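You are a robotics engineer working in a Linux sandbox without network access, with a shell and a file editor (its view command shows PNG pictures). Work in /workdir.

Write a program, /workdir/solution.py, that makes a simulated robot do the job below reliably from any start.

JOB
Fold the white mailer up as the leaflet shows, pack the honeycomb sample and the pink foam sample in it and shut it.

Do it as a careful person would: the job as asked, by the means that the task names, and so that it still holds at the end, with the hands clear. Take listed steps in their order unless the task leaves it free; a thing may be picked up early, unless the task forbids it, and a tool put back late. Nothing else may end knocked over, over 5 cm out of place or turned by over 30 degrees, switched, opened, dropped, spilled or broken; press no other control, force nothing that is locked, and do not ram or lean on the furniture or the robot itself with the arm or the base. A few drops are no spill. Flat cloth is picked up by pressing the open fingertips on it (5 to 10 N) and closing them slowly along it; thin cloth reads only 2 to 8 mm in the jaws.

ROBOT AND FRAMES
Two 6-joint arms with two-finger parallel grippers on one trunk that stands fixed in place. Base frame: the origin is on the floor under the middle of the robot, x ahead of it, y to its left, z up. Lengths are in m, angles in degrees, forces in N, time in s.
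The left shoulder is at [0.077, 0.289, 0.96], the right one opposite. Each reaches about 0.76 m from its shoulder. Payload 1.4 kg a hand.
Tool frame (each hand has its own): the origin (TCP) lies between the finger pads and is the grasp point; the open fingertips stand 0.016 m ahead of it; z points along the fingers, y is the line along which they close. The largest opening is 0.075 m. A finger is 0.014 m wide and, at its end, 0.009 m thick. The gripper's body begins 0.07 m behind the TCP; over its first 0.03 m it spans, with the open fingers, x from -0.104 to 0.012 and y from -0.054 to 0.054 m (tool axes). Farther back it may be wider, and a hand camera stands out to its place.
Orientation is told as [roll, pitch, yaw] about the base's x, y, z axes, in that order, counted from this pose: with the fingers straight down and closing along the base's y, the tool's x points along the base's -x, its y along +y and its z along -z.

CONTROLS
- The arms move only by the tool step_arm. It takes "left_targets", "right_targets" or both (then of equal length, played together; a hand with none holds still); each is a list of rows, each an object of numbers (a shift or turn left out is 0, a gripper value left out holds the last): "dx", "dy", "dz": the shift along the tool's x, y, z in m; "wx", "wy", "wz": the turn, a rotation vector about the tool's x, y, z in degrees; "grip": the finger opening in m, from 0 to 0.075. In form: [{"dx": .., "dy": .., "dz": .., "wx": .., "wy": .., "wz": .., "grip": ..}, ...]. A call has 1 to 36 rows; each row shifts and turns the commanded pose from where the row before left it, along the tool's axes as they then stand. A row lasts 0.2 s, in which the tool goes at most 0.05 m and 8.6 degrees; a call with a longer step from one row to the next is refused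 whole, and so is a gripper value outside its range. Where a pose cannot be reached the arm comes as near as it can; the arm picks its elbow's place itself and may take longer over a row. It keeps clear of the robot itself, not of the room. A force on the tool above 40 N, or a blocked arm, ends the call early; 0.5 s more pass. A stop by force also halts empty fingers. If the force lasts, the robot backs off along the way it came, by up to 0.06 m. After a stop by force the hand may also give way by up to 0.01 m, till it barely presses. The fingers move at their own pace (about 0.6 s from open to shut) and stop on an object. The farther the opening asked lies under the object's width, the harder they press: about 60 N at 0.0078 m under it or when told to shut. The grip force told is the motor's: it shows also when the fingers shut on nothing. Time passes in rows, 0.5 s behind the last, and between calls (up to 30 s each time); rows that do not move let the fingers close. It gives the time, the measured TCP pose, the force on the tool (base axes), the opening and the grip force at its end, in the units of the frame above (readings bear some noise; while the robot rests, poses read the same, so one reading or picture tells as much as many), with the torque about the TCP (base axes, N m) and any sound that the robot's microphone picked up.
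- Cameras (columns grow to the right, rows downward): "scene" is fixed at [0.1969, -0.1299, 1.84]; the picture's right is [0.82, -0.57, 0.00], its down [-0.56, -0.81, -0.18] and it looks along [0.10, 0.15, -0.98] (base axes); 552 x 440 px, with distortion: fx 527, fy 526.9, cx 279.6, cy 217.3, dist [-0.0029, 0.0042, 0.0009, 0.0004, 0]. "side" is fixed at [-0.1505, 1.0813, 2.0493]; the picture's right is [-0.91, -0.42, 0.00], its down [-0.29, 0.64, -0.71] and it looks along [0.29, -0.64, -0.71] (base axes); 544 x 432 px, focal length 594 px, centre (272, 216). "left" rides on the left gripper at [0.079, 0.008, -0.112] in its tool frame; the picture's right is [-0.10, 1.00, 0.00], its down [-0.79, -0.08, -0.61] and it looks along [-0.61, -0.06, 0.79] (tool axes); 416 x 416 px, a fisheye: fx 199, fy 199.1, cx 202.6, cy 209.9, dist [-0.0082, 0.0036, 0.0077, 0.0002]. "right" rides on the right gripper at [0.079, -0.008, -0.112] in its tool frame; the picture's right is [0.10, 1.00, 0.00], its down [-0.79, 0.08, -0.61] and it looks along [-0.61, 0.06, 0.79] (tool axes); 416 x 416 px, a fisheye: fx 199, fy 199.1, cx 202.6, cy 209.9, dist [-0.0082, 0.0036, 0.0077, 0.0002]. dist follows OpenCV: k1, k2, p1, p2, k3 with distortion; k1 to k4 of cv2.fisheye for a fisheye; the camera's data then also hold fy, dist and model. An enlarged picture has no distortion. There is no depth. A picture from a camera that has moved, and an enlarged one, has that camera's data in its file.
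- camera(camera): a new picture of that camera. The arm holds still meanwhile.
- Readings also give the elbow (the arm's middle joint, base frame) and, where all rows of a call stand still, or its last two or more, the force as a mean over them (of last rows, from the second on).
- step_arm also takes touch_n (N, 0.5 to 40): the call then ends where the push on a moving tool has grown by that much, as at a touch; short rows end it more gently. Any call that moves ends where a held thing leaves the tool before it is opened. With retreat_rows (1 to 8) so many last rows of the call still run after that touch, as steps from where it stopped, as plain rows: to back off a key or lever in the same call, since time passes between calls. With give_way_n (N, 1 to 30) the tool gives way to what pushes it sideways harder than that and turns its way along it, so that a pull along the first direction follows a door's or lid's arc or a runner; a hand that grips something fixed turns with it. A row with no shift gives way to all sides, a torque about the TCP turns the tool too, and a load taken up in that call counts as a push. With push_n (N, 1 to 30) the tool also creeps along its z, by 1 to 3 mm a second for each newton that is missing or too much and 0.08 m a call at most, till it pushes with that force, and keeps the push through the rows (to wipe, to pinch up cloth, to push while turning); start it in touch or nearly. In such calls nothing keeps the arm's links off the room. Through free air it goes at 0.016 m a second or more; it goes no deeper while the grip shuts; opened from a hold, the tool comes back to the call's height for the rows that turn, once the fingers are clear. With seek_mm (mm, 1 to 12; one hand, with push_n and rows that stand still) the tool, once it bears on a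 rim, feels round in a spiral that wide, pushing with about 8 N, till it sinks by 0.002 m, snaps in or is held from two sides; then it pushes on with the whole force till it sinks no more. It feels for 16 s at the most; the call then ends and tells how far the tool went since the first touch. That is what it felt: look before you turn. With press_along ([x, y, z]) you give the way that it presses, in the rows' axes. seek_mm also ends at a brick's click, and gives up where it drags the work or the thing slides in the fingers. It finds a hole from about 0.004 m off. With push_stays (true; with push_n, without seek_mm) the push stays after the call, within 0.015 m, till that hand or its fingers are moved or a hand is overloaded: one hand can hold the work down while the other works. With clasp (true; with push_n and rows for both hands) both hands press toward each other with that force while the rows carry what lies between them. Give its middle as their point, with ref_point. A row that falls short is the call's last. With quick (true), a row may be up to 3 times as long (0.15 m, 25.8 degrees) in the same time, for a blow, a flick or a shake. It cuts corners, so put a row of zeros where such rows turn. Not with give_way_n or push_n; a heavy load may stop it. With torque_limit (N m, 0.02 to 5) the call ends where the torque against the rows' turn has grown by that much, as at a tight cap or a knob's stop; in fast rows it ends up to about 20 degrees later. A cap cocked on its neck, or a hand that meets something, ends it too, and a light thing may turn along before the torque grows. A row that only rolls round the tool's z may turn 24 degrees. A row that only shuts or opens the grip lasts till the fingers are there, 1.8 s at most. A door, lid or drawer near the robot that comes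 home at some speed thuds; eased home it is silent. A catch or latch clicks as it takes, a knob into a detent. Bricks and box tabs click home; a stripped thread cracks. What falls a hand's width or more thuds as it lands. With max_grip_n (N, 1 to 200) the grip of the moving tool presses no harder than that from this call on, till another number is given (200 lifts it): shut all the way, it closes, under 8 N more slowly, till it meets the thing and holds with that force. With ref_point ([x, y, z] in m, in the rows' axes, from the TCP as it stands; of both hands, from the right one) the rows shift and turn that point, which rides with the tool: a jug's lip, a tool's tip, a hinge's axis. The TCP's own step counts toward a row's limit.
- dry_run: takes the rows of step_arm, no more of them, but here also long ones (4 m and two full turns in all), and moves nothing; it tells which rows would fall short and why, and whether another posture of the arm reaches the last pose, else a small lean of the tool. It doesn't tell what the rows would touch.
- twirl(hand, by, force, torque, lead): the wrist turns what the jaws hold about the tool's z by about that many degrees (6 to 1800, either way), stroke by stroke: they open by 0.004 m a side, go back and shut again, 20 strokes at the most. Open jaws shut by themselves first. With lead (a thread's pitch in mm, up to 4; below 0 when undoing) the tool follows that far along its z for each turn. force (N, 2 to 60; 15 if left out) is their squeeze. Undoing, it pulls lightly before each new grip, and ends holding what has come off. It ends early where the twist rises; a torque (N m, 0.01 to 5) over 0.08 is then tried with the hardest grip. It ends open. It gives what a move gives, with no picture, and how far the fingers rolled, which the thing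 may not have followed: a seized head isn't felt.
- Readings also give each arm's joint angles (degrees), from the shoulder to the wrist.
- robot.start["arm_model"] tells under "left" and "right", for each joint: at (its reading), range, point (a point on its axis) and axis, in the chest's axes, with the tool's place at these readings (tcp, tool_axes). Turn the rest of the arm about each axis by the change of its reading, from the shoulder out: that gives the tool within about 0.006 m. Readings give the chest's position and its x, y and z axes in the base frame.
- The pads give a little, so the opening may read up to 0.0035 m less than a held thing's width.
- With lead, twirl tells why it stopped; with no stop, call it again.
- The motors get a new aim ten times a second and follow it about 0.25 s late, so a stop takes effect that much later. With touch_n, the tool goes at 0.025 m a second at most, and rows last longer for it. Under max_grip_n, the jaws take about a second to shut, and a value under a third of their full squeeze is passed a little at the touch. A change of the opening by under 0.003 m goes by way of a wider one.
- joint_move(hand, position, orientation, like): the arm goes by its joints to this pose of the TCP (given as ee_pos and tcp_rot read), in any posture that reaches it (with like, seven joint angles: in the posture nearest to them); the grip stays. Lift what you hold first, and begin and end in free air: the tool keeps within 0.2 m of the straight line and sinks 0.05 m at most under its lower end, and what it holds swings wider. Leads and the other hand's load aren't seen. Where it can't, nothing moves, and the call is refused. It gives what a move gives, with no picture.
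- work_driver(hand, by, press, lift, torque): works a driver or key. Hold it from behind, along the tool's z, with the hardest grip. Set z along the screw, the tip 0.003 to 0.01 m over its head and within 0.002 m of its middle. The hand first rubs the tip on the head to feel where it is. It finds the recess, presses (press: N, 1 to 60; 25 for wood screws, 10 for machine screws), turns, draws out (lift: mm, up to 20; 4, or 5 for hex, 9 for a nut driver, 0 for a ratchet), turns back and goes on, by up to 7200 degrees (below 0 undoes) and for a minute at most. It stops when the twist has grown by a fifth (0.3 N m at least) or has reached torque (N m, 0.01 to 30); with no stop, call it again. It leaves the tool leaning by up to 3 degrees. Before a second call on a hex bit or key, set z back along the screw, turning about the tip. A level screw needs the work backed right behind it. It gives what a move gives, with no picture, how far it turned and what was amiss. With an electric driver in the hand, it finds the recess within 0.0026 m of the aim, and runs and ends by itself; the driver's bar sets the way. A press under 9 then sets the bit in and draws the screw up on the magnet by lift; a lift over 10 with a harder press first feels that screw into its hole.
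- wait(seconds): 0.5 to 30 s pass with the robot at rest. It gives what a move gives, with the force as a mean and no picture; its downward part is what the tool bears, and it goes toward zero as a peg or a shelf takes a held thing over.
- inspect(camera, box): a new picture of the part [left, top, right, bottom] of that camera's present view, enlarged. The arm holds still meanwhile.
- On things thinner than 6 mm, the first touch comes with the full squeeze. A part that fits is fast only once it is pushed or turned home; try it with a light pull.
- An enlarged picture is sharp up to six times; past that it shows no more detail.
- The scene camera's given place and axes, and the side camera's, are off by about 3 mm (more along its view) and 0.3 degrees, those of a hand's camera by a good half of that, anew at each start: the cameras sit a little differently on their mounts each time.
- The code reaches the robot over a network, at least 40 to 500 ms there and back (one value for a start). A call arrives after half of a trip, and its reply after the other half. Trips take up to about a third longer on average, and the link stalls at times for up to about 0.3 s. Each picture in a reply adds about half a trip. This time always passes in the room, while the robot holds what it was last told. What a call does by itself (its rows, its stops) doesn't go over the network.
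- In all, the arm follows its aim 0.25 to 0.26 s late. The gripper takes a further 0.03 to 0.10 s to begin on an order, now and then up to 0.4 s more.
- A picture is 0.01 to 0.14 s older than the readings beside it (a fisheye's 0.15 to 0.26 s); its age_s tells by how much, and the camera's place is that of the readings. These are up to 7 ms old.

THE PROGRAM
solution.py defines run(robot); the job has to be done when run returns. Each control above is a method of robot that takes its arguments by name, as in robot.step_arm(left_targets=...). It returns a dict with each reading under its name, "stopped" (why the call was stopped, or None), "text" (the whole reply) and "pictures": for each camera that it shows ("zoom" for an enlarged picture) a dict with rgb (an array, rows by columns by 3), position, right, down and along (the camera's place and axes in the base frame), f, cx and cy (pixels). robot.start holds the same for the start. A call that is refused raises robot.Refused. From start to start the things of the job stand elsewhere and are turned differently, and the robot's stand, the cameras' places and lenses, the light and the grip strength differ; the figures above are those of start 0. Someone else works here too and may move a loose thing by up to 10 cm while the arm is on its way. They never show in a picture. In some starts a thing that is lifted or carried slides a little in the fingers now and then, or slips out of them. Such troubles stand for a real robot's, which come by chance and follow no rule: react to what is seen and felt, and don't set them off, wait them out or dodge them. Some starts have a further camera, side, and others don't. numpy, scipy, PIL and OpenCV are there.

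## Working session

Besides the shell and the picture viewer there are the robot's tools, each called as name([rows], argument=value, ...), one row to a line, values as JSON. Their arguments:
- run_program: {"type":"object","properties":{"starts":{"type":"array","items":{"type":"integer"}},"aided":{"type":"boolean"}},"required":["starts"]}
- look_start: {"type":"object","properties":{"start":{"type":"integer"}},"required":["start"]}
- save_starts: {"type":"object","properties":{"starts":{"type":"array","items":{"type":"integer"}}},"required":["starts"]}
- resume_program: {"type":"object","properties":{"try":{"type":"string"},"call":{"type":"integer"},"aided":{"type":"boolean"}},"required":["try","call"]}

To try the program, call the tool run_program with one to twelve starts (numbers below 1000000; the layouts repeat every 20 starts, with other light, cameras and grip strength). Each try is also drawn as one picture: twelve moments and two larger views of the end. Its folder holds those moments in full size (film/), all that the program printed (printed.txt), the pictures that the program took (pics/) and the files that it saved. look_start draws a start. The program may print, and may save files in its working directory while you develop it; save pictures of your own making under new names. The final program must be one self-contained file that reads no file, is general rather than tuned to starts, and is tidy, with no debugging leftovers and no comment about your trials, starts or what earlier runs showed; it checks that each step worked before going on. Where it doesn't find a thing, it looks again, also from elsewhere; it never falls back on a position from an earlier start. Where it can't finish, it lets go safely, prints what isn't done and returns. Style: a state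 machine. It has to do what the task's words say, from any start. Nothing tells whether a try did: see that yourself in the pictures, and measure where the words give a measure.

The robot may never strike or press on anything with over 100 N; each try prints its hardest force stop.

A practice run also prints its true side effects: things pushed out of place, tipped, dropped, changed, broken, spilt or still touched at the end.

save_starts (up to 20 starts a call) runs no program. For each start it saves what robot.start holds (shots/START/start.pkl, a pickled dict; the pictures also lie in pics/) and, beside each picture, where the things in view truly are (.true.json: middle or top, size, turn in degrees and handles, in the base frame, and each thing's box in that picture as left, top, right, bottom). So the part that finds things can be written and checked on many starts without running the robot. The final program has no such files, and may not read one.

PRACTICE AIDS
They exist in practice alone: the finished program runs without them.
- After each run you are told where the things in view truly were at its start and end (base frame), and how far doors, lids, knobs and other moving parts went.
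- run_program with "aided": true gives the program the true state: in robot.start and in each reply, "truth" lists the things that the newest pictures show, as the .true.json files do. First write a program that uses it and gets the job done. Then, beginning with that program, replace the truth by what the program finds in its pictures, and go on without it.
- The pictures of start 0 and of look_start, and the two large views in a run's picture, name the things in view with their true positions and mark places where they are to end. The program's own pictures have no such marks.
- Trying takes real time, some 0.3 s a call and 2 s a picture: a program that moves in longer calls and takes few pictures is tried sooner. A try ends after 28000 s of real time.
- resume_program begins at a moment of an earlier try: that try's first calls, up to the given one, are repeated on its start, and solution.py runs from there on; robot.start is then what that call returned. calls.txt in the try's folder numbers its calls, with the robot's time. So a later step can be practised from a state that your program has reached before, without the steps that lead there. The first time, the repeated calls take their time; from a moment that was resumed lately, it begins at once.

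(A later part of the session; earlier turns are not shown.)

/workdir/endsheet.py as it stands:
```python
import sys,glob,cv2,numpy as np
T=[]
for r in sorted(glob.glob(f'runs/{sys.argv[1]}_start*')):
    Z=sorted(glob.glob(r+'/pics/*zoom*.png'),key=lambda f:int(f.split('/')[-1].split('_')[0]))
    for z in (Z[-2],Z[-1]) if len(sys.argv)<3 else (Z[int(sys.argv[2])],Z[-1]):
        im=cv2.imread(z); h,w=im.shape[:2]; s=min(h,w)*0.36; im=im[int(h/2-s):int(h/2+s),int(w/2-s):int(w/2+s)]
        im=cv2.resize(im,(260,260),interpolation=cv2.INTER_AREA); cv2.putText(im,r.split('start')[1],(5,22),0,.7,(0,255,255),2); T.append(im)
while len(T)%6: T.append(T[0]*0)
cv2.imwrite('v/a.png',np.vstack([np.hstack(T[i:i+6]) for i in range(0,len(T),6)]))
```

View /workdir/v/a.png

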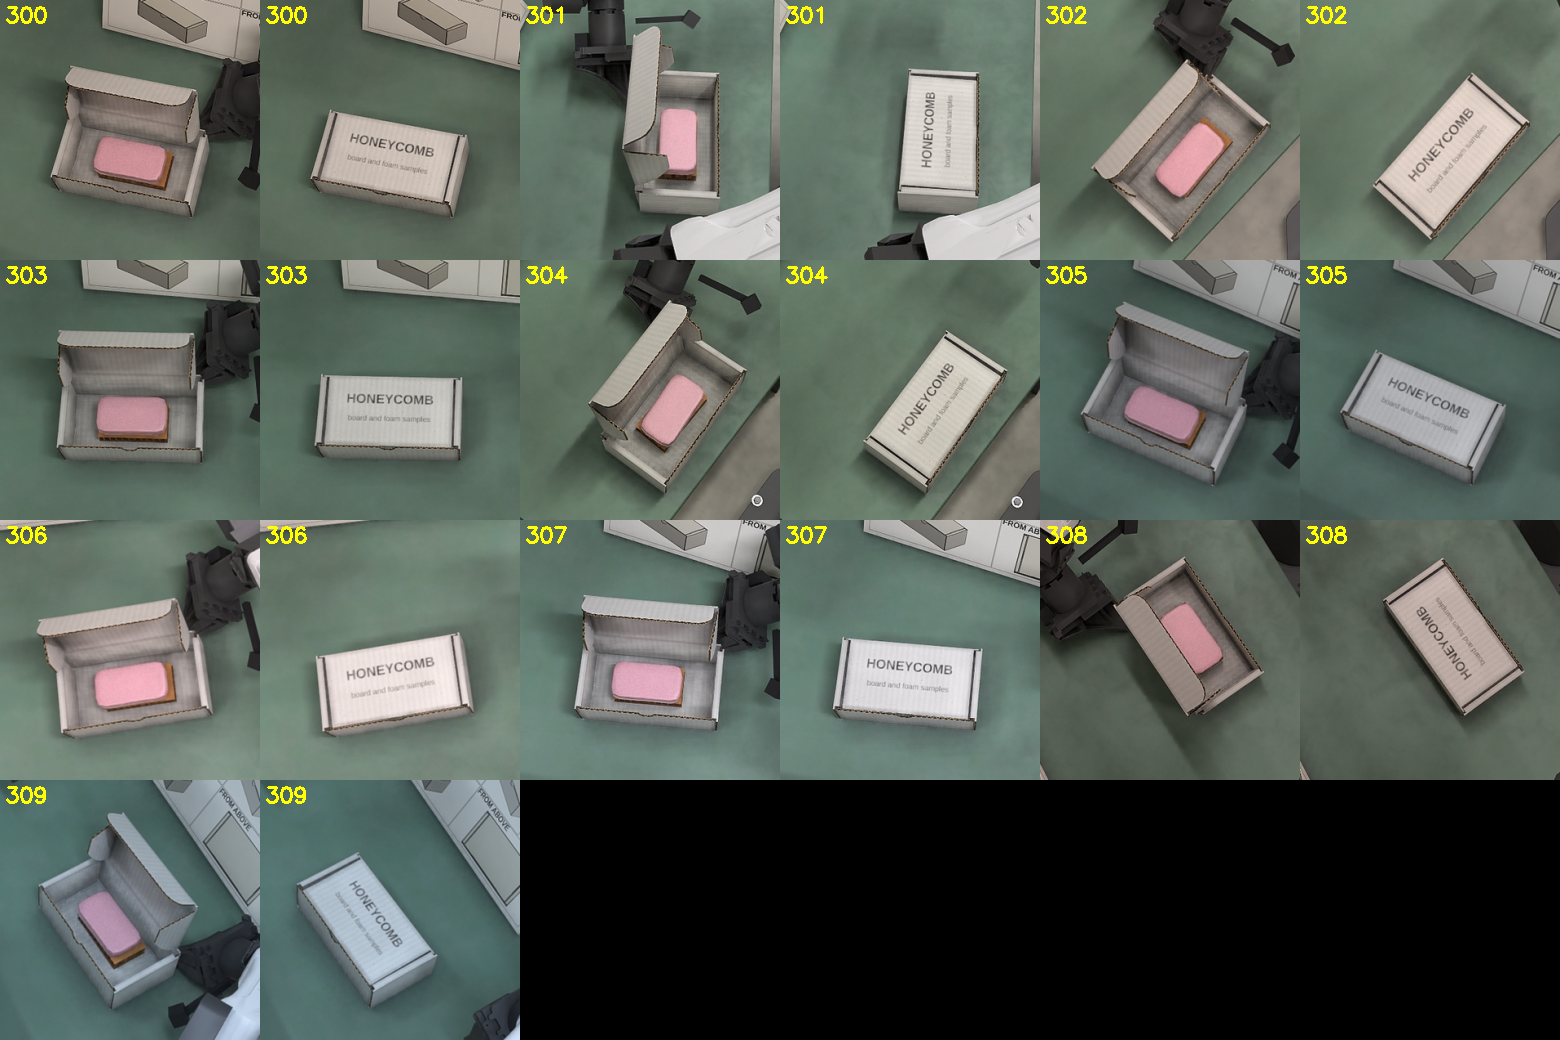

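run_program(starts=[310,311,312,313,314,315,316,317,318,319])

```text
start 310: the program ran to its end; ended at 1383 s after 646 calls; force stops 0; side effects: none; picture: runs/088_start310/film.png
truly, at the start (base frame, m): white mailer middle [0.341, 0.286, 0.741], turned -58.0 degrees; honeycomb sample middle [0.454, -0.172, 0.749], turned 14.0 degrees; white mailer inside top [0.344, 0.288, 0.743], turned -58.0 degrees; pink foam sample middle [0.319, -0.073, 0.748], turned -7.0 degrees; white mailer front wall middle [0.273, 0.243, 0.741], turned to 0.0 degrees (shut 90.0, open 0.0); white mailer back wall middle [0.41, 0.329, 0.741], turned to -0.0 degrees (shut 90.0, open 0.0); white mailer right outer wall middle [0.409, 0.177, 0.741], turned to -0.0 degrees (shut 90.0, open 0.0); white mailer right front ear middle [0.336, 0.144, 0.741], turned to -0.0 degrees (shut 90.0, open 0.0); white mailer right back ear middle [0.471, 0.229, 0.741], turned to 0.0 degrees (shut 90.0, open 0.0); white mailer left outer wall middle [0.273, 0.394, 0.741], turned to -0.0 degrees (shut 90.0, open 0.0); white mailer left front ear middle [0.211, 0.343, 0.741], turned to -0.0 degrees (shut 90.0, open 0.0); white mailer right wall top middle [0.427, 0.15, 0.741], turned to -0.0 degrees (shut 90.0, open 0.0); white mailer left back ear middle [0.346, 0.428, 0.741], turned to 0.0 degrees (shut 90.0, open 0.0); white mailer left wall top middle [0.255, 0.422, 0.741], turned to -0.0 degrees (shut 90.0, open 0.0); white mailer lid middle [0.477, 0.371, 0.741], turned to -0.0 degrees (shut 90.0, open 0.0); white mailer right inner wall middle [0.444, 0.123, 0.741], turned to -0.0 degrees (shut 90.0, open 0.0)
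truly, at the end (base frame, m): white mailer middle [0.386, 0.155, 0.741], turned -85.0 degrees; pink foam sample middle [0.389, 0.157, 0.769], turned 93.0 degrees; white mailer right wall top middle [0.394, 0.061, 0.801], turned to 83.6 degrees (shut 90.0, open 0.0); white mailer left wall top middle [0.378, 0.25, 0.801], turned to 82.2 degrees (shut 90.0, open 0.0); white mailer right outer wall middle [0.395, 0.057, 0.771], turned to 89.6 degrees (shut 90.0, open 0.0); white mailer right front ear middle [0.365, 0.058, 0.77], turned to 89.4 degrees (shut 90.0, open 0.0); white mailer left outer wall middle [0.378, 0.254, 0.771], turned to 89.6 degrees (shut 90.0, open 0.0); white mailer right inner wall middle [0.394, 0.064, 0.773], turned to 95.7 degrees (shut 90.0, open 0.0); white mailer right lid wing middle [0.396, 0.07, 0.777], turned to 91.9 degrees (shut 90.0, open 0.0); white mailer right back ear middle [0.423, 0.063, 0.769], turned to 89.5 degrees (shut 90.0, open 0.0); white mailer left inner wall middle [0.378, 0.246, 0.773], turned to 97.0 degrees (shut 90.0, open 0.0); white mailer left front ear middle [0.349, 0.248, 0.77], turned to 89.4 degrees (shut 90.0, open 0.0); white mailer left back ear middle [0.407, 0.253, 0.769], turned to 89.5 degrees (shut 90.0, open 0.0); white mailer left lid wing middle [0.381, 0.24, 0.777], turned to 94.7 degrees (shut 90.0, open 0.0); white mailer lid middle [0.387, 0.155, 0.798], turned to 92.2 degrees (shut 90.0, open 0.0); white mailer tuck flap middle [0.338, 0.151, 0.77], turned to 87.3 degrees (shut 90.0, open 0.0)
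truly, parts that move: white mailer front wall turns from 90 (shut) to 0 (open) degrees: 0 at the start, 0 to 146.7 on the way, 89.6 at the end; white mailer back wall turns from 90 (shut) to 0 (open) degrees: -0 at the start, -0 to 137.9 on the way, 90.5 at the end; white mailer right outer wall turns from 90 (shut) to 0 (open) degrees: -0 at the start, -0.1 to 90.4 on the way, 89.6 at the end; white mailer right front ear turns from 90 (shut) to 0 (open) degrees: -0 at the start, -24 to 142.1 on the way, 89.4 at the end; white mailer right back ear turns from 90 (shut) to 0 (open) degrees: 0 at the start, -8.9 to 143.5 on the way, 89.5 at the end; white mailer left outer wall turns from 90 (shut) to 0 (open) degrees: -0 at the start, -0 to 90.4 on the way, 89.6 at the end; white mailer left front ear turns from 90 (shut) to 0 (open) degrees: -0 at the start, -24 to 141.9 on the way, 89.4 at the end; white mailer right wall top turns from 90 (shut) to 0 (open) degrees: -0 at the start, -0 to 99.5 on the way, 83.6 at the end
The mailer is folded, packed and shut.

start 311: the program ran to its end; ended at 1367 s after 640 calls; force stops 0; side effects: none; picture: runs/088_start311/film.png
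truly, at the start (base frame, m): white mailer middle [0.275, 0.092, 0.741], turned -108.0 degrees; honeycomb sample middle [0.278, -0.309, 0.749], turned -87.0 degrees; white mailer inside top [0.279, 0.091, 0.743], turned -108.0 degrees; pink foam sample middle [0.494, -0.243, 0.748], turned 66.0 degrees; white mailer back wall middle [0.352, 0.068, 0.741], turned to -0.0 degrees (shut 90.0, open 0.0); white mailer right back ear middle [0.315, -0.044, 0.741], turned to 0.0 degrees (shut 90.0, open 0.0); white mailer lid middle [0.428, 0.043, 0.741], turned to -0.0 degrees (shut 90.0, open 0.0); white mailer right outer wall middle [0.236, -0.03, 0.741], turned to -0.0 degrees (shut 90.0, open 0.0); white mailer right lid wing middle [0.395, -0.06, 0.741], turned to 0.0 degrees (shut 90.0, open 0.0); white mailer front wall middle [0.198, 0.117, 0.741], turned to 0.0 degrees (shut 90.0, open 0.0); white mailer right wall top middle [0.226, -0.061, 0.741], turned to -0.0 degrees (shut 90.0, open 0.0); white mailer left back ear middle [0.387, 0.18, 0.741], turned to 0.0 degrees (shut 90.0, open 0.0); white mailer right front ear middle [0.164, 0.004, 0.741], turned to -0.0 degrees (shut 90.0, open 0.0); white mailer left outer wall middle [0.314, 0.214, 0.741], turned to -0.0 degrees (shut 90.0, open 0.0); white mailer left lid wing middle [0.461, 0.147, 0.741], turned to 0.0 degrees (shut 90.0, open 0.0); white mailer right inner wall middle [0.217, -0.092, 0.741], turned to -0.0 degrees (shut 90.0, open 0.0)
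truly, at the end (base frame, m): white mailer middle [0.373, 0.11, 0.741], turned -86.0 degrees; white mailer inside top [0.377, 0.11, 0.743], turned -86.0 degrees; pink foam sample middle [0.377, 0.113, 0.769], turned 94.0 degrees; white mailer right wall top middle [0.379, 0.015, 0.801], turned to 80.0 degrees (shut 90.0, open 0.0); white mailer left wall top middle [0.366, 0.205, 0.801], turned to 79.9 degrees (shut 90.0, open 0.0); white mailer right outer wall middle [0.38, 0.012, 0.771], turned to 89.6 degrees (shut 90.0, open 0.0); white mailer left outer wall middle [0.366, 0.208, 0.771], turned to 89.6 degrees (shut 90.0, open 0.0); white mailer right inner wall middle [0.379, 0.019, 0.773], turned to 99.2 degrees (shut 90.0, open 0.0); white mailer right lid wing middle [0.383, 0.025, 0.78], turned to 93.8 degrees (shut 90.0, open 0.0); white mailer left inner wall middle [0.367, 0.201, 0.773], turned to 99.3 degrees (shut 90.0, open 0.0); white mailer left front ear middle [0.337, 0.203, 0.77], turned to 89.4 degrees (shut 90.0, open 0.0); white mailer right back ear middle [0.41, 0.017, 0.771], turned to 89.4 degrees (shut 90.0, open 0.0); white mailer left lid wing middle [0.372, 0.195, 0.78], turned to 94.9 degrees (shut 90.0, open 0.0); white mailer left back ear middle [0.397, 0.207, 0.771], turned to 89.4 degrees (shut 90.0, open 0.0); white mailer lid middle [0.378, 0.11, 0.801], turned to 92.7 degrees (shut 90.0, open 0.0); white mailer tuck flap middle [0.326, 0.107, 0.776], turned to 86.3 degrees (shut 90.0, open 0.0)
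truly, parts that move: white mailer back wall turns from 90 (shut) to 0 (open) degrees: -0 at the start, -0 to 138.3 on the way, 86.5 at the end; white mailer right back ear turns from 90 (shut) to 0 (open) degrees: 0 at the start, -5.4 to 135.4 on the way, 89.4 at the end; white mailer lid turns from 90 (shut) to 0 (open) degrees: -0 at the start, -2.3 to 96.1 on the way, 92.7 at the end; white mailer right outer wall turns from 90 (shut) to 0 (open) degrees: -0 at the start, -0.1 to 90 on the way, 89.6 at the end; white mailer right lid wing turns from 90 (shut) to 0 (open) degrees: 0 at the start, -2.5 to 162.6 on the way, 93.8 at the end; white mailer front wall turns from 90 (shut) to 0 (open) degrees: 0 at the start, 0 to 140.2 on the way, 89.2 at the end; white mailer right wall top turns from 90 (shut) to 0 (open) degrees: -0 at the start, -0 to 94.8 on the way, 80 at the end; white mailer left back ear turns from 90 (shut) to 0 (open) degrees: 0 at the start, -1.2 to 144.9 on the way, 89.4 at the end
The mailer is folded, packed and shut.

start 312: the program ran to its end; ended at 1378 s after 677 calls; force stops 0; side effects: none; picture: runs/088_start312/film.png
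truly, at the start (base frame, m): white mailer middle [0.37, 0.199, 0.741], turned -115.0 degrees; honeycomb sample middle [0.368, -0.232, 0.749], turned -121.0 degrees; white mailer inside top [0.374, 0.198, 0.743], turned -115.0 degrees; pink foam sample middle [0.492, -0.073, 0.748], turned -169.0 degrees; white mailer right front ear middle [0.249, 0.126, 0.741], turned to -0.0 degrees (shut 90.0, open 0.0); white mailer right outer wall middle [0.317, 0.083, 0.741], turned to -0.0 degrees (shut 90.0, open 0.0); white mailer front wall middle [0.297, 0.233, 0.741], turned to 0.0 degrees (shut 90.0, open 0.0); white mailer right wall top middle [0.303, 0.053, 0.741], turned to -0.0 degrees (shut 90.0, open 0.0); white mailer right inner wall middle [0.29, 0.024, 0.741], turned to -0.0 degrees (shut 90.0, open 0.0); white mailer right back ear middle [0.393, 0.06, 0.741], turned to 0.0 degrees (shut 90.0, open 0.0); white mailer back wall middle [0.444, 0.166, 0.741], turned to -0.0 degrees (shut 90.0, open 0.0); glue pot middle [0.646, -0.6, 1.009], turned 90.0 degrees; white mailer left front ear middle [0.346, 0.339, 0.741], turned to -0.0 degrees (shut 90.0, open 0.0); white mailer left outer wall middle [0.423, 0.316, 0.741], turned to -0.0 degrees (shut 90.0, open 0.0); white mailer right lid wing middle [0.471, 0.034, 0.741], turned to 0.0 degrees (shut 90.0, open 0.0); white mailer lid middle [0.516, 0.133, 0.741], turned to -0.0 degrees (shut 90.0, open 0.0)
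truly, at the end (base frame, m): white mailer middle [0.374, 0.115, 0.741], turned -85.0 degrees; honeycomb sample middle [0.383, 0.116, 0.752], turned -84.0 degrees; white mailer inside top [0.378, 0.115, 0.743], turned -85.0 degrees; pink foam sample middle [0.382, 0.121, 0.769], turned -83.0 degrees; white mailer right wall top middle [0.383, 0.02, 0.801], turned to 81.3 degrees (shut 90.0, open 0.0); white mailer left wall top middle [0.366, 0.21, 0.801], turned to 81.6 degrees (shut 90.0, open 0.0); white mailer right outer wall middle [0.383, 0.017, 0.771], turned to 89.6 degrees (shut 90.0, open 0.0); white mailer right front ear middle [0.353, 0.018, 0.77], turned to 89.4 degrees (shut 90.0, open 0.0); white mailer right inner wall middle [0.382, 0.024, 0.773], turned to 98.0 degrees (shut 90.0, open 0.0); white mailer left outer wall middle [0.366, 0.213, 0.771], turned to 89.6 degrees (shut 90.0, open 0.0); white mailer right back ear middle [0.411, 0.023, 0.769], turned to 89.5 degrees (shut 90.0, open 0.0); white mailer right lid wing middle [0.383, 0.031, 0.777], turned to 96.5 degrees (shut 90.0, open 0.0); white mailer left front ear middle [0.337, 0.207, 0.77], turned to 89.4 degrees (shut 90.0, open 0.0); white mailer left inner wall middle [0.366, 0.206, 0.773], turned to 97.6 degrees (shut 90.0, open 0.0); white mailer left lid wing middle [0.369, 0.2, 0.777], turned to 95.0 degrees (shut 90.0, open 0.0); white mailer left back ear middle [0.394, 0.212, 0.769], turned to 89.5 degrees (shut 90.0, open 0.0)
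truly, parts that move: white mailer right front ear turns from 90 (shut) to 0 (open) degrees: -0 at the start, -14.4 to 144.8 on the way, 89.4 at the end; white mailer right outer wall turns from 90 (shut) to 0 (open) degrees: -0 at the start, -0.1 to 90.4 on the way, 89.6 at the end; white mailer front wall turns from 90 (shut) to 0 (open) degrees: 0 at the start, 0 to 143.3 on the way, 89.2 at the end; white mailer right wall top turns from 90 (shut) to 0 (open) degrees: -0 at the start, -0 to 98.9 on the way, 81.3 at the end; white mailer right inner wall turns from 90 (shut) to 0 (open) degrees: -0 at the start, -0 to 111 on the way, 98 at the end; white mailer right back ear turns from 90 (shut) to 0 (open) degrees: 0 at the start, -5 to 143.6 on the way, 89.5 at the end; white mailer back wall turns from 90 (shut) to 0 (open) degrees: -0 at the start, -0 to 138 on the way, 90.7 at the end; white mailer left front ear turns from 90 (shut) to 0 (open) degrees: -0 at the start, -14.4 to 145.8 on the way, 89.4 at the end
The mailer is folded, packed and shut.

start 313: the program ran to its end; ended at 1449 s after 633 calls; force stops 0; side effects: none; picture: runs/088_start313/film.png
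truly, at the start (base frame, m): white mailer middle [0.28, 0.195, 0.741], turned -65.0 degrees; honeycomb sample middle [0.282, -0.213, 0.749], turned -83.0 degrees; white mailer inside top [0.284, 0.196, 0.743], turned -65.0 degrees; pink foam sample middle [0.462, -0.171, 0.748], turned 97.0 degrees; white mailer back wall middle [0.354, 0.229, 0.741], turned to -0.0 degrees (shut 90.0, open 0.0); white mailer right back ear middle [0.402, 0.122, 0.741], turned to 0.0 degrees (shut 90.0, open 0.0); white mailer right outer wall middle [0.334, 0.079, 0.741], turned to -0.0 degrees (shut 90.0, open 0.0); white mailer lid middle [0.425, 0.263, 0.741], turned to -0.0 degrees (shut 90.0, open 0.0); white mailer right lid wing middle [0.472, 0.164, 0.741], turned to 0.0 degrees (shut 90.0, open 0.0); white mailer right wall top middle [0.348, 0.049, 0.741], turned to -0.0 degrees (shut 90.0, open 0.0); white mailer front wall middle [0.207, 0.161, 0.741], turned to 0.0 degrees (shut 90.0, open 0.0); white mailer right front ear middle [0.258, 0.055, 0.741], turned to -0.0 degrees (shut 90.0, open 0.0); white mailer right inner wall middle [0.362, 0.02, 0.741], turned to -0.0 degrees (shut 90.0, open 0.0); white mailer left back ear middle [0.303, 0.335, 0.741], turned to 0.0 degrees (shut 90.0, open 0.0); white mailer left outer wall middle [0.226, 0.311, 0.741], turned to -0.0 degrees (shut 90.0, open 0.0); white mailer tuck flap middle [0.494, 0.295, 0.741], turned to -0.0 degrees (shut 90.0, open 0.0)
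truly, at the end (base frame, m): white mailer middle [0.376, 0.119, 0.741], turned -84.0 degrees; honeycomb sample middle [0.379, 0.121, 0.752], turned -84.0 degrees; white mailer inside top [0.38, 0.119, 0.743], turned -84.0 degrees; pink foam sample middle [0.379, 0.123, 0.769], turned 96.0 degrees; white mailer right wall top middle [0.386, 0.024, 0.801], turned to 82.1 degrees (shut 90.0, open 0.0); white mailer left wall top middle [0.367, 0.214, 0.801], turned to 80.7 degrees (shut 90.0, open 0.0); white mailer right outer wall middle [0.386, 0.021, 0.771], turned to 89.6 degrees (shut 90.0, open 0.0); white mailer left outer wall middle [0.366, 0.217, 0.771], turned to 89.6 degrees (shut 90.0, open 0.0); white mailer right inner wall middle [0.385, 0.028, 0.773], turned to 97.2 degrees (shut 90.0, open 0.0); white mailer right lid wing middle [0.386, 0.035, 0.777], turned to 96.4 degrees (shut 90.0, open 0.0); white mailer right back ear middle [0.414, 0.027, 0.769], turned to 89.5 degrees (shut 90.0, open 0.0); white mailer left inner wall middle [0.367, 0.21, 0.773], turned to 98.6 degrees (shut 90.0, open 0.0); white mailer left front ear middle [0.337, 0.211, 0.77], turned to 89.4 degrees (shut 90.0, open 0.0); white mailer left back ear middle [0.395, 0.216, 0.769], turned to 89.5 degrees (shut 90.0, open 0.0); white mailer left lid wing middle [0.369, 0.203, 0.777], turned to 96.0 degrees (shut 90.0, open 0.0); white mailer lid middle [0.377, 0.119, 0.798], turned to 91.8 degrees (shut 90.0, open 0.0)
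truly, parts that move: white mailer back wall turns from 90 (shut) to 0 (open) degrees: -0 at the start, -0 to 138.2 on the way, 90.8 at the end; white mailer right back ear turns from 90 (shut) to 0 (open) degrees: 0 at the start, -11.4 to 142.3 on the way, 89.5 at the end; white mailer right outer wall turns from 90 (shut) to 0 (open) degrees: -0 at the start, -0.1 to 90.4 on the way, 89.6 at the end; white mailer lid turns from 90 (shut) to 0 (open) degrees: -0 at the start, -2 to 91.9 on the way, 91.8 at the end; white mailer right lid wing turns from 90 (shut) to 0 (open) degrees: 0 at the start, -3.4 to 162.2 on the way, 96.4 at the end; white mailer right wall top turns from 90 (shut) to 0 (open) degrees: -0 at the start, -0 to 99.5 on the way, 82.1 at the end; white mailer front wall turns from 90 (shut) to 0 (open) degrees: 0 at the start, 0 to 146.4 on the way, 89.1 at the end; white mailer right front ear turns from 90 (shut) to 0 (open) degrees: -0 at the start, -23.2 to 146.8 on the way, 89.4 at the end
The mailer is folded, packed and shut.

start 314: the program ran to its end; ended at 1534 s after 621 calls; force stops 0; side effects: none; picture: runs/088_start314/film.png
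truly, at the start (base frame, m): white mailer middle [0.425, 0.027, 0.741], turned -117.0 degrees; honeycomb sample middle [0.448, -0.252, 0.749], turned 76.0 degrees; white mailer inside top [0.428, 0.025, 0.743], turned -117.0 degrees; pink foam sample middle [0.561, -0.263, 0.748], turned 45.0 degrees; white mailer left front ear middle [0.407, 0.168, 0.741], turned to -0.0 degrees (shut 90.0, open 0.0); white mailer left inner wall middle [0.512, 0.199, 0.741], turned to -0.0 degrees (shut 90.0, open 0.0); white mailer left wall top middle [0.498, 0.17, 0.741], turned to -0.0 degrees (shut 90.0, open 0.0); white mailer left outer wall middle [0.483, 0.141, 0.741], turned to -0.0 degrees (shut 90.0, open 0.0); glue pot middle [0.696, -0.65, 1.009], turned 90.0 degrees; white mailer front wall middle [0.353, 0.064, 0.741], turned to 0.0 degrees (shut 90.0, open 0.0)
truly, at the end (base frame, m): white mailer middle [0.375, 0.115, 0.741], turned -85.0 degrees; honeycomb sample middle [0.378, 0.118, 0.752], turned 94.0 degrees; white mailer inside top [0.379, 0.115, 0.743], turned -85.0 degrees; pink foam sample middle [0.377, 0.119, 0.769], turned 94.0 degrees; white mailer left wall top middle [0.367, 0.21, 0.801], turned to 80.8 degrees (shut 90.0, open 0.0); white mailer right wall top middle [0.384, 0.02, 0.801], turned to 80.9 degrees (shut 90.0, open 0.0); white mailer left outer wall middle [0.367, 0.213, 0.771], turned to 89.6 degrees (shut 90.0, open 0.0); white mailer right outer wall middle [0.384, 0.017, 0.771], turned to 89.6 degrees (shut 90.0, open 0.0); white mailer left inner wall middle [0.367, 0.206, 0.773], turned to 98.4 degrees (shut 90.0, open 0.0); white mailer left front ear middle [0.338, 0.207, 0.77], turned to 89.4 degrees (shut 90.0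, open 0.0); white mailer right front ear middle [0.355, 0.017, 0.77], turned to 89.4 degrees (shut 90.0, open 0.0); white mailer right inner wall middle [0.384, 0.024, 0.773], turned to 98.3 degrees (shut 90.0, open 0.0); white mailer left lid wing middle [0.369, 0.199, 0.777], turned to 95.4 degrees (shut 90.0, open 0.0); white mailer left back ear middle [0.395, 0.212, 0.769], turned to 89.5 degrees (shut 90.0, open 0.0); white mailer right lid wing middle [0.385, 0.03, 0.777], turned to 93.9 degrees (shut 90.0, open 0.0); white mailer right back ear middle [0.412, 0.023, 0.769], turned to 89.5 degrees (shut 90.0, open 0.0)
truly, parts that move: white mailer left front ear turns from 90 (shut) to 0 (open) degrees: -0 at the start, -21 to 144.4 on the way, 89.4 at the end; white mailer left inner wall turns from 90 (shut) to 0 (open) degrees: -0 at the start, -0 to 111 on the way, 98.4 at the end; white mailer left wall top turns from 90 (shut) to 0 (open) degrees: -0 at the start, -0 to 99.3 on the way, 80.8 at the end; white mailer left outer wall turns from 90 (shut) to 0 (open) degrees: -0 at the start, -0 to 90.3 on the way, 89.6 at the end; white mailer front wall turns from 90 (shut) to 0 (open) degrees: 0 at the start, 0 to 145.6 on the way, 89.1 at the end; white mailer right inner wall turns from 90 (shut) to 0 (open) degrees: -0 at the start, -0 to 111.3 on the way, 98.3 at the end; white mailer right wall top turns from 90 (shut) to 0 (open) degrees: -0 at the start, -0 to 99.3 on the way, 80.9 at the end; white mailer right front ear turns from 90 (shut) to 0 (open) degrees: -0 at the start, -21 to 144.4 on the way, 89.4 at the end
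The mailer is folded, packed and shut.

start 315: the program ran to its end; ended at 1348 s after 632 calls; force stops 0; side effects: none; picture: runs/088_start315/film.png
truly, at the start (base frame, m): white mailer middle [0.373, 0.06, 0.741], turned -62.0 degrees; honeycomb sample middle [0.566, -0.186, 0.749], turned 129.0 degrees; white mailer inside top [0.377, 0.062, 0.743], turned -62.0 degrees; pink foam sample middle [0.445, -0.225, 0.748], turned 125.0 degrees; white mailer front wall middle [0.302, 0.023, 0.741], turned to 0.0 degrees (shut 90.0, open 0.0); white mailer left front ear middle [0.248, 0.127, 0.741], turned to -0.0 degrees (shut 90.0, open 0.0); white mailer left outer wall middle [0.314, 0.174, 0.741], turned to -0.0 degrees (shut 90.0, open 0.0); white mailer left wall top middle [0.299, 0.203, 0.741], turned to -0.0 degrees (shut 90.0, open 0.0); white mailer left inner wall middle [0.284, 0.231, 0.741], turned to -0.0 degrees (shut 90.0, open 0.0); white mailer left back ear middle [0.389, 0.201, 0.741], turned to 0.0 degrees (shut 90.0, open 0.0); white mailer back wall middle [0.445, 0.098, 0.741], turned to -0.0 degrees (shut 90.0, open 0.0); white mailer right front ear middle [0.358, -0.081, 0.741], turned to -0.0 degrees (shut 90.0, open 0.0); white mailer right outer wall middle [0.433, -0.053, 0.741], turned to -0.0 degrees (shut 90.0, open 0.0); white mailer right wall top middle [0.448, -0.082, 0.741], turned to -0.0 degrees (shut 90.0, open 0.0); white mailer right back ear middle [0.499, -0.006, 0.741], turned to 0.0 degrees (shut 90.0, open 0.0); white mailer left lid wing middle [0.465, 0.231, 0.741], turned to 0.0 degrees (shut 90.0, open 0.0)
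truly, at the end (base frame, m): white mailer middle [0.385, 0.113, 0.741], turned -89.0 degrees; honeycomb sample middle [0.387, 0.113, 0.752], turned -90.0 degrees; white mailer inside top [0.389, 0.113, 0.743], turned -89.0 degrees; pink foam sample middle [0.385, 0.116, 0.769], turned -89.0 degrees; white mailer right wall top middle [0.387, 0.017, 0.801], turned to 81.7 degrees (shut 90.0, open 0.0); white mailer left wall top middle [0.383, 0.208, 0.801], turned to 80.7 degrees (shut 90.0, open 0.0); white mailer right outer wall middle [0.387, 0.014, 0.771], turned to 89.6 degrees (shut 90.0, open 0.0); white mailer left outer wall middle [0.383, 0.211, 0.771], turned to 89.6 degrees (shut 90.0, open 0.0); white mailer right inner wall middle [0.387, 0.021, 0.773], turned to 97.6 degrees (shut 90.0, open 0.0); white mailer right front ear middle [0.358, 0.017, 0.77], turned to 89.4 degrees (shut 90.0, open 0.0); white mailer left front ear middle [0.353, 0.207, 0.77], turned to 89.4 degrees (shut 90.0, open 0.0); white mailer left inner wall middle [0.383, 0.204, 0.773], turned to 98.5 degrees (shut 90.0, open 0.0); white mailer right back ear middle [0.416, 0.018, 0.769], turned to 89.5 degrees (shut 90.0, open 0.0); white mailer right lid wing middle [0.388, 0.028, 0.777], turned to 96.5 degrees (shut 90.0, open 0.0); white mailer left lid wing middle [0.385, 0.198, 0.777], turned to 95.2 degrees (shut 90.0, open 0.0); white mailer left back ear middle [0.411, 0.208, 0.769], turned to 89.5 degrees (shut 90.0, open 0.0)
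truly, parts that move: white mailer front wall turns from 90 (shut) to 0 (open) degrees: 0 at the start, 0 to 145.1 on the way, 89.1 at the end; white mailer left front ear turns from 90 (shut) to 0 (open) degrees: -0 at the start, -19.8 to 147.7 on the way, 89.4 at the end; white mailer left outer wall turns from 90 (shut) to 0 (open) degrees: -0 at the start, -0 to 90.4 on the way, 89.6 at the end; white mailer left wall top turns from 90 (shut) to 0 (open) degrees: -0 at the start, -0 to 99.4 on the way, 80.7 at the end; white mailer left inner wall turns from 90 (shut) to 0 (open) degrees: -0 at the start, -0 to 111.1 on the way, 98.5 at the end; white mailer left back ear turns from 90 (shut) to 0 (open) degrees: 0 at the start, -1.2 to 142.3 on the way, 89.5 at the end; white mailer back wall turns from 90 (shut) to 0 (open) degrees: -0 at the start, -0 to 138.3 on the way, 90.8 at the end; white mailer right front ear turns from 90 (shut) to 0 (open) degrees: -0 at the start, -19.8 to 143.5 on the way, 89.4 at the end
The mailer is folded, packed and shut.

start 316: the program ran to its end; ended at 1316 s after 632 calls; force stops 0; side effects: none; picture: runs/088_start316/film.png
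truly, at the start (base frame, m): white mailer middle [0.399, 0.236, 0.741], turned -107.0 degrees; honeycomb sample middle [0.455, -0.013, 0.749], turned 161.0 degrees; white mailer inside top [0.403, 0.234, 0.743], turned -107.0 degrees; pink foam sample middle [0.483, -0.174, 0.748], turned 93.0 degrees; white mailer front wall middle [0.322, 0.259, 0.741], turned to 0.0 degrees (shut 90.0, open 0.0); white mailer right front ear middle [0.289, 0.146, 0.741], turned to -0.0 degrees (shut 90.0, open 0.0); white mailer right outer wall middle [0.363, 0.113, 0.741], turned to -0.0 degrees (shut 90.0, open 0.0); white mailer right wall top middle [0.353, 0.081, 0.741], turned to -0.0 degrees (shut 90.0, open 0.0); white mailer back wall middle [0.477, 0.212, 0.741], turned to -0.0 degrees (shut 90.0, open 0.0); white mailer right back ear middle [0.442, 0.1, 0.741], turned to 0.0 degrees (shut 90.0, open 0.0); white mailer left front ear middle [0.357, 0.371, 0.741], turned to -0.0 degrees (shut 90.0, open 0.0); white mailer right inner wall middle [0.344, 0.051, 0.741], turned to -0.0 degrees (shut 90.0, open 0.0); white mailer left outer wall middle [0.436, 0.358, 0.741], turned to -0.0 degrees (shut 90.0, open 0.0); white mailer left back ear middle [0.509, 0.325, 0.741], turned to 0.0 degrees (shut 90.0, open 0.0); white mailer left wall top middle [0.445, 0.39, 0.741], turned to -0.0 degrees (shut 90.0, open 0.0); white mailer lid middle [0.553, 0.19, 0.741], turned to -0.0 degrees (shut 90.0, open 0.0)
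truly, at the end (base frame, m): white mailer middle [0.386, 0.114, 0.741], turned -87.0 degrees; white mailer inside top [0.39, 0.114, 0.743], turned -87.0 degrees; pink foam sample middle [0.388, 0.118, 0.769], turned 93.0 degrees; white mailer left wall top middle [0.381, 0.209, 0.801], turned to 81.3 degrees (shut 90.0, open 0.0); white mailer right wall top middle [0.391, 0.019, 0.801], turned to 82.2 degrees (shut 90.0, open 0.0); white mailer left outer wall middle [0.38, 0.212, 0.771], turned to 89.6 degrees (shut 90.0, open 0.0); white mailer left front ear middle [0.351, 0.207, 0.77], turned to 89.4 degrees (shut 90.0, open 0.0); white mailer left inner wall middle [0.381, 0.205, 0.773], turned to 98.0 degrees (shut 90.0, open 0.0); white mailer right outer wall middle [0.391, 0.015, 0.771], turned to 89.6 degrees (shut 90.0, open 0.0); white mailer left lid wing middle [0.383, 0.199, 0.777], turned to 94.9 degrees (shut 90.0, open 0.0); white mailer left back ear middle [0.409, 0.21, 0.769], turned to 89.5 degrees (shut 90.0, open 0.0); white mailer right front ear middle [0.362, 0.017, 0.77], turned to 89.4 degrees (shut 90.0, open 0.0); white mailer right inner wall middle [0.391, 0.023, 0.773], turned to 97.1 degrees (shut 90.0, open 0.0); white mailer right lid wing middle [0.392, 0.029, 0.777], turned to 95.1 degrees (shut 90.0, open 0.0); white mailer right back ear middle [0.42, 0.021, 0.769], turned to 89.5 degrees (shut 90.0, open 0.0); white mailer lid middle [0.387, 0.114, 0.798], turned to 91.8 degrees (shut 90.0, open 0.0)
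truly, parts that move: white mailer front wall turns from 90 (shut) to 0 (open) degrees: 0 at the start, 0 to 145.3 on the way, 89.1 at the end; white mailer right front ear turns from 90 (shut) to 0 (open) degrees: -0 at the start, -20.4 to 142.5 on the way, 89.4 at the end; white mailer right outer wall turns from 90 (shut) to 0 (open) degrees: -0 at the start, -0.1 to 90 on the way, 89.6 at the end; white mailer right wall top turns from 90 (shut) to 0 (open) degrees: -0 at the start, -0 to 98.2 on the way, 82.2 at the end; white mailer back wall turns from 90 (shut) to 0 (open) degrees: -0 at the start, -0 to 138.2 on the way, 90.9 at the end; white mailer right back ear turns from 90 (shut) to 0 (open) degrees: 0 at the start, -5.3 to 139 on the way, 89.5 at the end; white mailer left front ear turns from 90 (shut) to 0 (open) degrees: -0 at the start, -20.4 to 138.2 on the way, 89.4 at the end; white mailer right inner wall turns from 90 (shut) to 0 (open) degrees: -0 at the start, -0 to 110.9 on the way, 97.1 at the end
The mailer is folded, packed and shut.

start 317: the program ran to its end; ended at 1324 s after 642 calls; force stops 0; side effects: none; picture: runs/088_start317/film.png
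truly, at the start (base frame, m): white mailer middle [0.335, 0.203, 0.741], turned -83.0 degrees; honeycomb sample middle [0.384, -0.205, 0.749], turned -142.0 degrees; white mailer inside top [0.338, 0.204, 0.743], turned -83.0 degrees; pink foam sample middle [0.404, -0.076, 0.748], turned 30.0 degrees; white mailer front wall middle [0.254, 0.193, 0.741], turned to 0.0 degrees (shut 90.0, open 0.0); white mailer left outer wall middle [0.318, 0.33, 0.741], turned to -0.0 degrees (shut 90.0, open 0.0); white mailer back wall middle [0.415, 0.214, 0.741], turned to -0.0 degrees (shut 90.0, open 0.0); white mailer left front ear middle [0.241, 0.31, 0.741], turned to -0.0 degrees (shut 90.0, open 0.0); white mailer left back ear middle [0.399, 0.33, 0.741], turned to 0.0 degrees (shut 90.0, open 0.0); white mailer left wall top middle [0.314, 0.363, 0.741], turned to -0.0 degrees (shut 90.0, open 0.0); glue pot middle [0.596, -0.55, 1.009], turned 90.0 degrees; white mailer left inner wall middle [0.31, 0.395, 0.741], turned to -0.0 degrees (shut 90.0, open 0.0); white mailer right outer wall middle [0.351, 0.076, 0.741], turned to -0.0 degrees (shut 90.0, open 0.0); white mailer right front ear middle [0.27, 0.077, 0.741], turned to -0.0 degrees (shut 90.0, open 0.0); white mailer lid middle [0.494, 0.224, 0.741], turned to -0.0 degrees (shut 90.0, open 0.0); white mailer right back ear middle [0.428, 0.097, 0.741], turned to 0.0 degrees (shut 90.0, open 0.0)
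truly, at the end (base frame, m): white mailer middle [0.377, 0.12, 0.741], turned -89.0 degrees; honeycomb sample middle [0.379, 0.121, 0.752], turned -91.0 degrees; white mailer inside top [0.381, 0.12, 0.743], turned -89.0 degrees; pink foam sample middle [0.377, 0.123, 0.769], turned 90.0 degrees; white mailer right wall top middle [0.379, 0.024, 0.801], turned to 81.7 degrees (shut 90.0, open 0.0); white mailer left wall top middle [0.376, 0.215, 0.801], turned to 81.6 degrees (shut 90.0, open 0.0); white mailer right outer wall middle [0.379, 0.021, 0.771], turned to 89.6 degrees (shut 90.0, open 0.0); white mailer left outer wall middle [0.376, 0.218, 0.771], turned to 89.6 degrees (shut 90.0, open 0.0); white mailer right front ear middle [0.35, 0.024, 0.77], turned to 89.4 degrees (shut 90.0, open 0.0); white mailer right inner wall middle [0.379, 0.028, 0.773], turned to 97.6 degrees (shut 90.0, open 0.0); white mailer left front ear middle [0.347, 0.214, 0.77], turned to 89.4 degrees (shut 90.0, open 0.0); white mailer left inner wall middle [0.376, 0.211, 0.773], turned to 97.7 degrees (shut 90.0, open 0.0); white mailer right back ear middle [0.407, 0.025, 0.769], turned to 89.5 degrees (shut 90.0, open 0.0); white mailer right lid wing middle [0.38, 0.035, 0.777], turned to 96.4 degrees (shut 90.0, open 0.0); white mailer left lid wing middle [0.377, 0.205, 0.777], turned to 94.3 degrees (shut 90.0, open 0.0); white mailer left back ear middle [0.404, 0.215, 0.769], turned to 89.5 degrees (shut 90.0, open 0.0)
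truly, parts that move: white mailer front wall turns from 90 (shut) to 0 (open) degrees: 0 at the start, 0 to 145.7 on the way, 89.1 at the end; white mailer left outer wall turns from 90 (shut) to 0 (open) degrees: -0 at the start, -0 to 90.4 on the way, 89.6 at the end; white mailer back wall turns from 90 (shut) to 0 (open) degrees: -0 at the start, -0 to 138.3 on the way, 91.1 at the end; white mailer left front ear turns from 90 (shut) to 0 (open) degrees: -0 at the start, -21.4 to 148.8 on the way, 89.4 at the end; white mailer left back ear turns from 90 (shut) to 0 (open) degrees: 0 at the start, -1.2 to 142.1 on the way, 89.5 at the end; white mailer left wall top turns from 90 (shut) to 0 (open) degrees: -0 at the start, -0 to 99.5 on the way, 81.6 at the end; white mailer left inner wall turns from 90 (shut) to 0 (open) degrees: -0 at the start, -0 to 111.3 on the way, 97.7 at the end; white mailer right outer wall turns from 90 (shut) to 0 (open) degrees: -0 at the start, -0.1 to 90.4 on the way, 89.6 at the end
The mailer is folded, packed and shut.

start 318: the program ran to its end; ended at 1443 s after 660 calls; force stops 0; side effects: none; picture: runs/088_start318/film.png
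truly, at the start (base frame, m): white mailer middle [0.456, 0.037, 0.741], turned -74.0 degrees; honeycomb sample middle [0.381, -0.276, 0.749], turned -162.0 degrees; white mailer inside top [0.46, 0.038, 0.743], turned -74.0 degrees; pink foam sample middle [0.539, -0.329, 0.748], turned -54.0 degrees; white mailer left inner wall middle [0.404, 0.223, 0.741], turned to -0.0 degrees (shut 90.0, open 0.0); white mailer left wall top middle [0.413, 0.192, 0.741], turned to -0.0 degrees (shut 90.0, open 0.0); white mailer left outer wall middle [0.421, 0.16, 0.741], turned to -0.0 degrees (shut 90.0, open 0.0); white mailer left back ear middle [0.501, 0.171, 0.741], turned to 0.0 degrees (shut 90.0, open 0.0); white mailer left front ear middle [0.348, 0.128, 0.741], turned to -0.0 degrees (shut 90.0, open 0.0); white mailer left lid wing middle [0.581, 0.185, 0.741], turned to 0.0 degrees (shut 90.0, open 0.0)
truly, at the end (base frame, m): white mailer middle [0.376, 0.122, 0.741], turned -87.0 degrees; honeycomb sample middle [0.383, 0.123, 0.752], turned -88.0 degrees; white mailer inside top [0.38, 0.122, 0.743], turned -87.0 degrees; pink foam sample middle [0.38, 0.127, 0.769], turned 94.0 degrees; white mailer right wall top middle [0.381, 0.027, 0.801], turned to 81.1 degrees (shut 90.0, open 0.0); white mailer left wall top middle [0.37, 0.217, 0.801], turned to 80.9 degrees (shut 90.0, open 0.0); white mailer right outer wall middle [0.381, 0.024, 0.771], turned to 89.6 degrees (shut 90.0, open 0.0); white mailer left outer wall middle [0.37, 0.22, 0.771], turned to 89.6 degrees (shut 90.0, open 0.0); white mailer right inner wall middle [0.381, 0.031, 0.773], turned to 98.1 degrees (shut 90.0, open 0.0); white mailer left front ear middle [0.341, 0.215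, 0.77], turned to 89.4 degrees (shut 90.0, open 0.0); white mailer left inner wall middle [0.37, 0.213, 0.773], turned to 98.3 degrees (shut 90.0, open 0.0); white mailer right lid wing middle [0.382, 0.037, 0.777], turned to 95.0 degrees (shut 90.0, open 0.0); white mailer right back ear middle [0.41, 0.029, 0.769], turned to 89.5 degrees (shut 90.0, open 0.0); white mailer left lid wing middle [0.372, 0.207, 0.777], turned to 95.5 degrees (shut 90.0, open 0.0); white mailer left back ear middle [0.398, 0.219, 0.769], turned to 89.5 degrees (shut 90.0, open 0.0); white mailer lid middle [0.376, 0.122, 0.798], turned to 91.6 degrees (shut 90.0, open 0.0)
truly, parts that move: white mailer left inner wall turns from 90 (shut) to 0 (open) degrees: -0 at the start, -1.5 to 111 on the way, 98.3 at the end; white mailer left wall top turns from 90 (shut) to 0 (open) degrees: -0 at the start, -0 to 99.6 on the way, 80.9 at the end; white mailer left outer wall turns from 90 (shut) to 0 (open) degrees: -0 at the start, -0.1 to 90.4 on the way, 89.6 at the end; white mailer left back ear turns from 90 (shut) to 0 (open) degrees: 0 at the start, -7.2 to 138.8 on the way, 89.5 at the end; white mailer left front ear turns from 90 (shut) to 0 (open) degrees: -0 at the start, -21.9 to 150.5 on the way, 89.4 at the end; white mailer left lid wing turns from 90 (shut) to 0 (open) degrees: 0 at the start, 0 to 159.8 on the way, 95.5 at the end; white mailer right front ear turns from 90 (shut) to 0 (open) degrees: -0 at the start, -21.9 to 144.6 on the way, 89.4 at the end; white mailer front wall turns from 90 (shut) to 0 (open) degrees: 0 at the start, 0 to 145.9 on the way, 89.2 at the end
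The mailer is folded, packed and shut.

start 319: the program ran to its end; ended at 1360 s after 652 calls; force stops 0; side effects: none; picture: runs/088_start319/film.png
truly, at the start (base frame, m): white mailer middle [0.319, 0.122, 0.741], turned -91.0 degrees; honeycomb sample middle [0.42, -0.144, 0.749], turned 72.0 degrees; white mailer inside top [0.323, 0.122, 0.743], turned -91.0 degrees; pink foam sample middle [0.605, -0.082, 0.748], turned 38.0 degrees; white mailer right inner wall middle [0.317, -0.071, 0.741], turned to -0.0 degrees (shut 90.0, open 0.0); white mailer right wall top middle [0.317, -0.039, 0.741], turned to -0.0 degrees (shut 90.0, open 0.0); white mailer right outer wall middle [0.318, -0.006, 0.741], turned to -0.0 degrees (shut 90.0, open 0.0); white mailer front wall middle [0.238, 0.123, 0.741], turned to -0.0 degrees (shut 90.0, open 0.0); white mailer right back ear middle [0.397, 0.004, 0.741], turned to 0.0 degrees (shut 90.0, open 0.0); white mailer right front ear middle [0.238, 0.005, 0.741], turned to -0.0 degrees (shut 90.0, open 0.0); white mailer back wall middle [0.4, 0.121, 0.741], turned to -0.0 degrees (shut 90.0, open 0.0); white mailer left outer wall middle [0.32, 0.25, 0.741], turned to -0.0 degrees (shut 90.0, open 0.0); white mailer left front ear middle [0.241, 0.24, 0.741], turned to -0.0 degrees (shut 90.0, open 0.0); white mailer left back ear middle [0.4, 0.238, 0.741], turned to 0.0 degrees (shut 90.0, open 0.0); white mailer left wall top middle [0.321, 0.283, 0.741], turned to -0.0 degrees (shut 90.0, open 0.0); white mailer right lid wing middle [0.479, 0.012, 0.741], turned to 0.0 degrees (shut 90.0, open 0.0)
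truly, at the end (base frame, m): white mailer middle [0.387, 0.118, 0.741], turned -87.0 degrees; honeycomb sample middle [0.396, 0.12, 0.752], turned 96.0 degrees; white mailer inside top [0.391, 0.118, 0.743], turned -87.0 degrees; pink foam sample middle [0.393, 0.124, 0.769], turned 96.0 degrees; white mailer right wall top middle [0.391, 0.023, 0.801], turned to 81.7 degrees (shut 90.0, open 0.0); white mailer left wall top middle [0.382, 0.213, 0.801], turned to 80.7 degrees (shut 90.0, open 0.0); white mailer right outer wall middle [0.392, 0.019, 0.771], turned to 89.6 degrees (shut 90.0, open 0.0); white mailer left outer wall middle [0.382, 0.216, 0.771], turned to 89.6 degrees (shut 90.0, open 0.0); white mailer right front ear middle [0.362, 0.021, 0.77], turned to 89.4 degrees (shut 90.0, open 0.0); white mailer right inner wall middle [0.391, 0.026, 0.773], turned to 97.5 degrees (shut 90.0, open 0.0); white mailer left front ear middle [0.353, 0.211, 0.77], turned to 89.4 degrees (shut 90.0, open 0.0); white mailer left inner wall middle [0.383, 0.209, 0.773], turned to 98.5 degrees (shut 90.0, open 0.0); white mailer right lid wing middle [0.393, 0.033, 0.777], turned to 95.1 degrees (shut 90.0, open 0.0); white mailer right back ear middle [0.42, 0.024, 0.769], turned to 89.5 degrees (shut 90.0, open 0.0); white mailer left lid wing middle [0.385, 0.204, 0.777], turned to 92.9 degrees (shut 90.0, open 0.0); white mailer left back ear middle [0.411, 0.214, 0.769], turned to 89.5 degrees (shut 90.0, open 0.0)
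truly, parts that move: white mailer right inner wall turns from 90 (shut) to 0 (open) degrees: -0 at the start, -0 to 111.4 on the way, 97.5 at the end; white mailer right wall top turns from 90 (shut) to 0 (open) degrees: -0 at the start, -0 to 98.2 on the way, 81.7 at the end; white mailer right outer wall turns from 90 (shut) to 0 (open) degrees: -0 at the start, -0.1 to 90 on the way, 89.6 at the end; white mailer front wall turns from 90 (shut) to 0 (open) degrees: -0 at the start, -0 to 144.4 on the way, 89.1 at the end; white mailer right back ear turns from 90 (shut) to 0 (open) degrees: 0 at the start, -5.3 to 144.1 on the way, 89.5 at the end; white mailer right front ear turns from 90 (shut) to 0 (open) degrees: -0 at the start, -17.8 to 146.2 on the way, 89.4 at the end; white mailer back wall turns from 90 (shut) to 0 (open) degrees: -0 at the start, -0 to 138.2 on the way, 90.7 at the end; white mailer left outer wall turns from 90 (shut) to 0 (open) degrees: -0 at the start, -0 to 90.3 on the way, 89.6 at the end
The mailer is folded, packed and shut.
```

```bash
cd /workdir && python endsheet.py 088; cat runs/08[78]_*/printed.txt | sort | uniq -c
```

```text
     20 The mailer is folded, packed and shut.
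```

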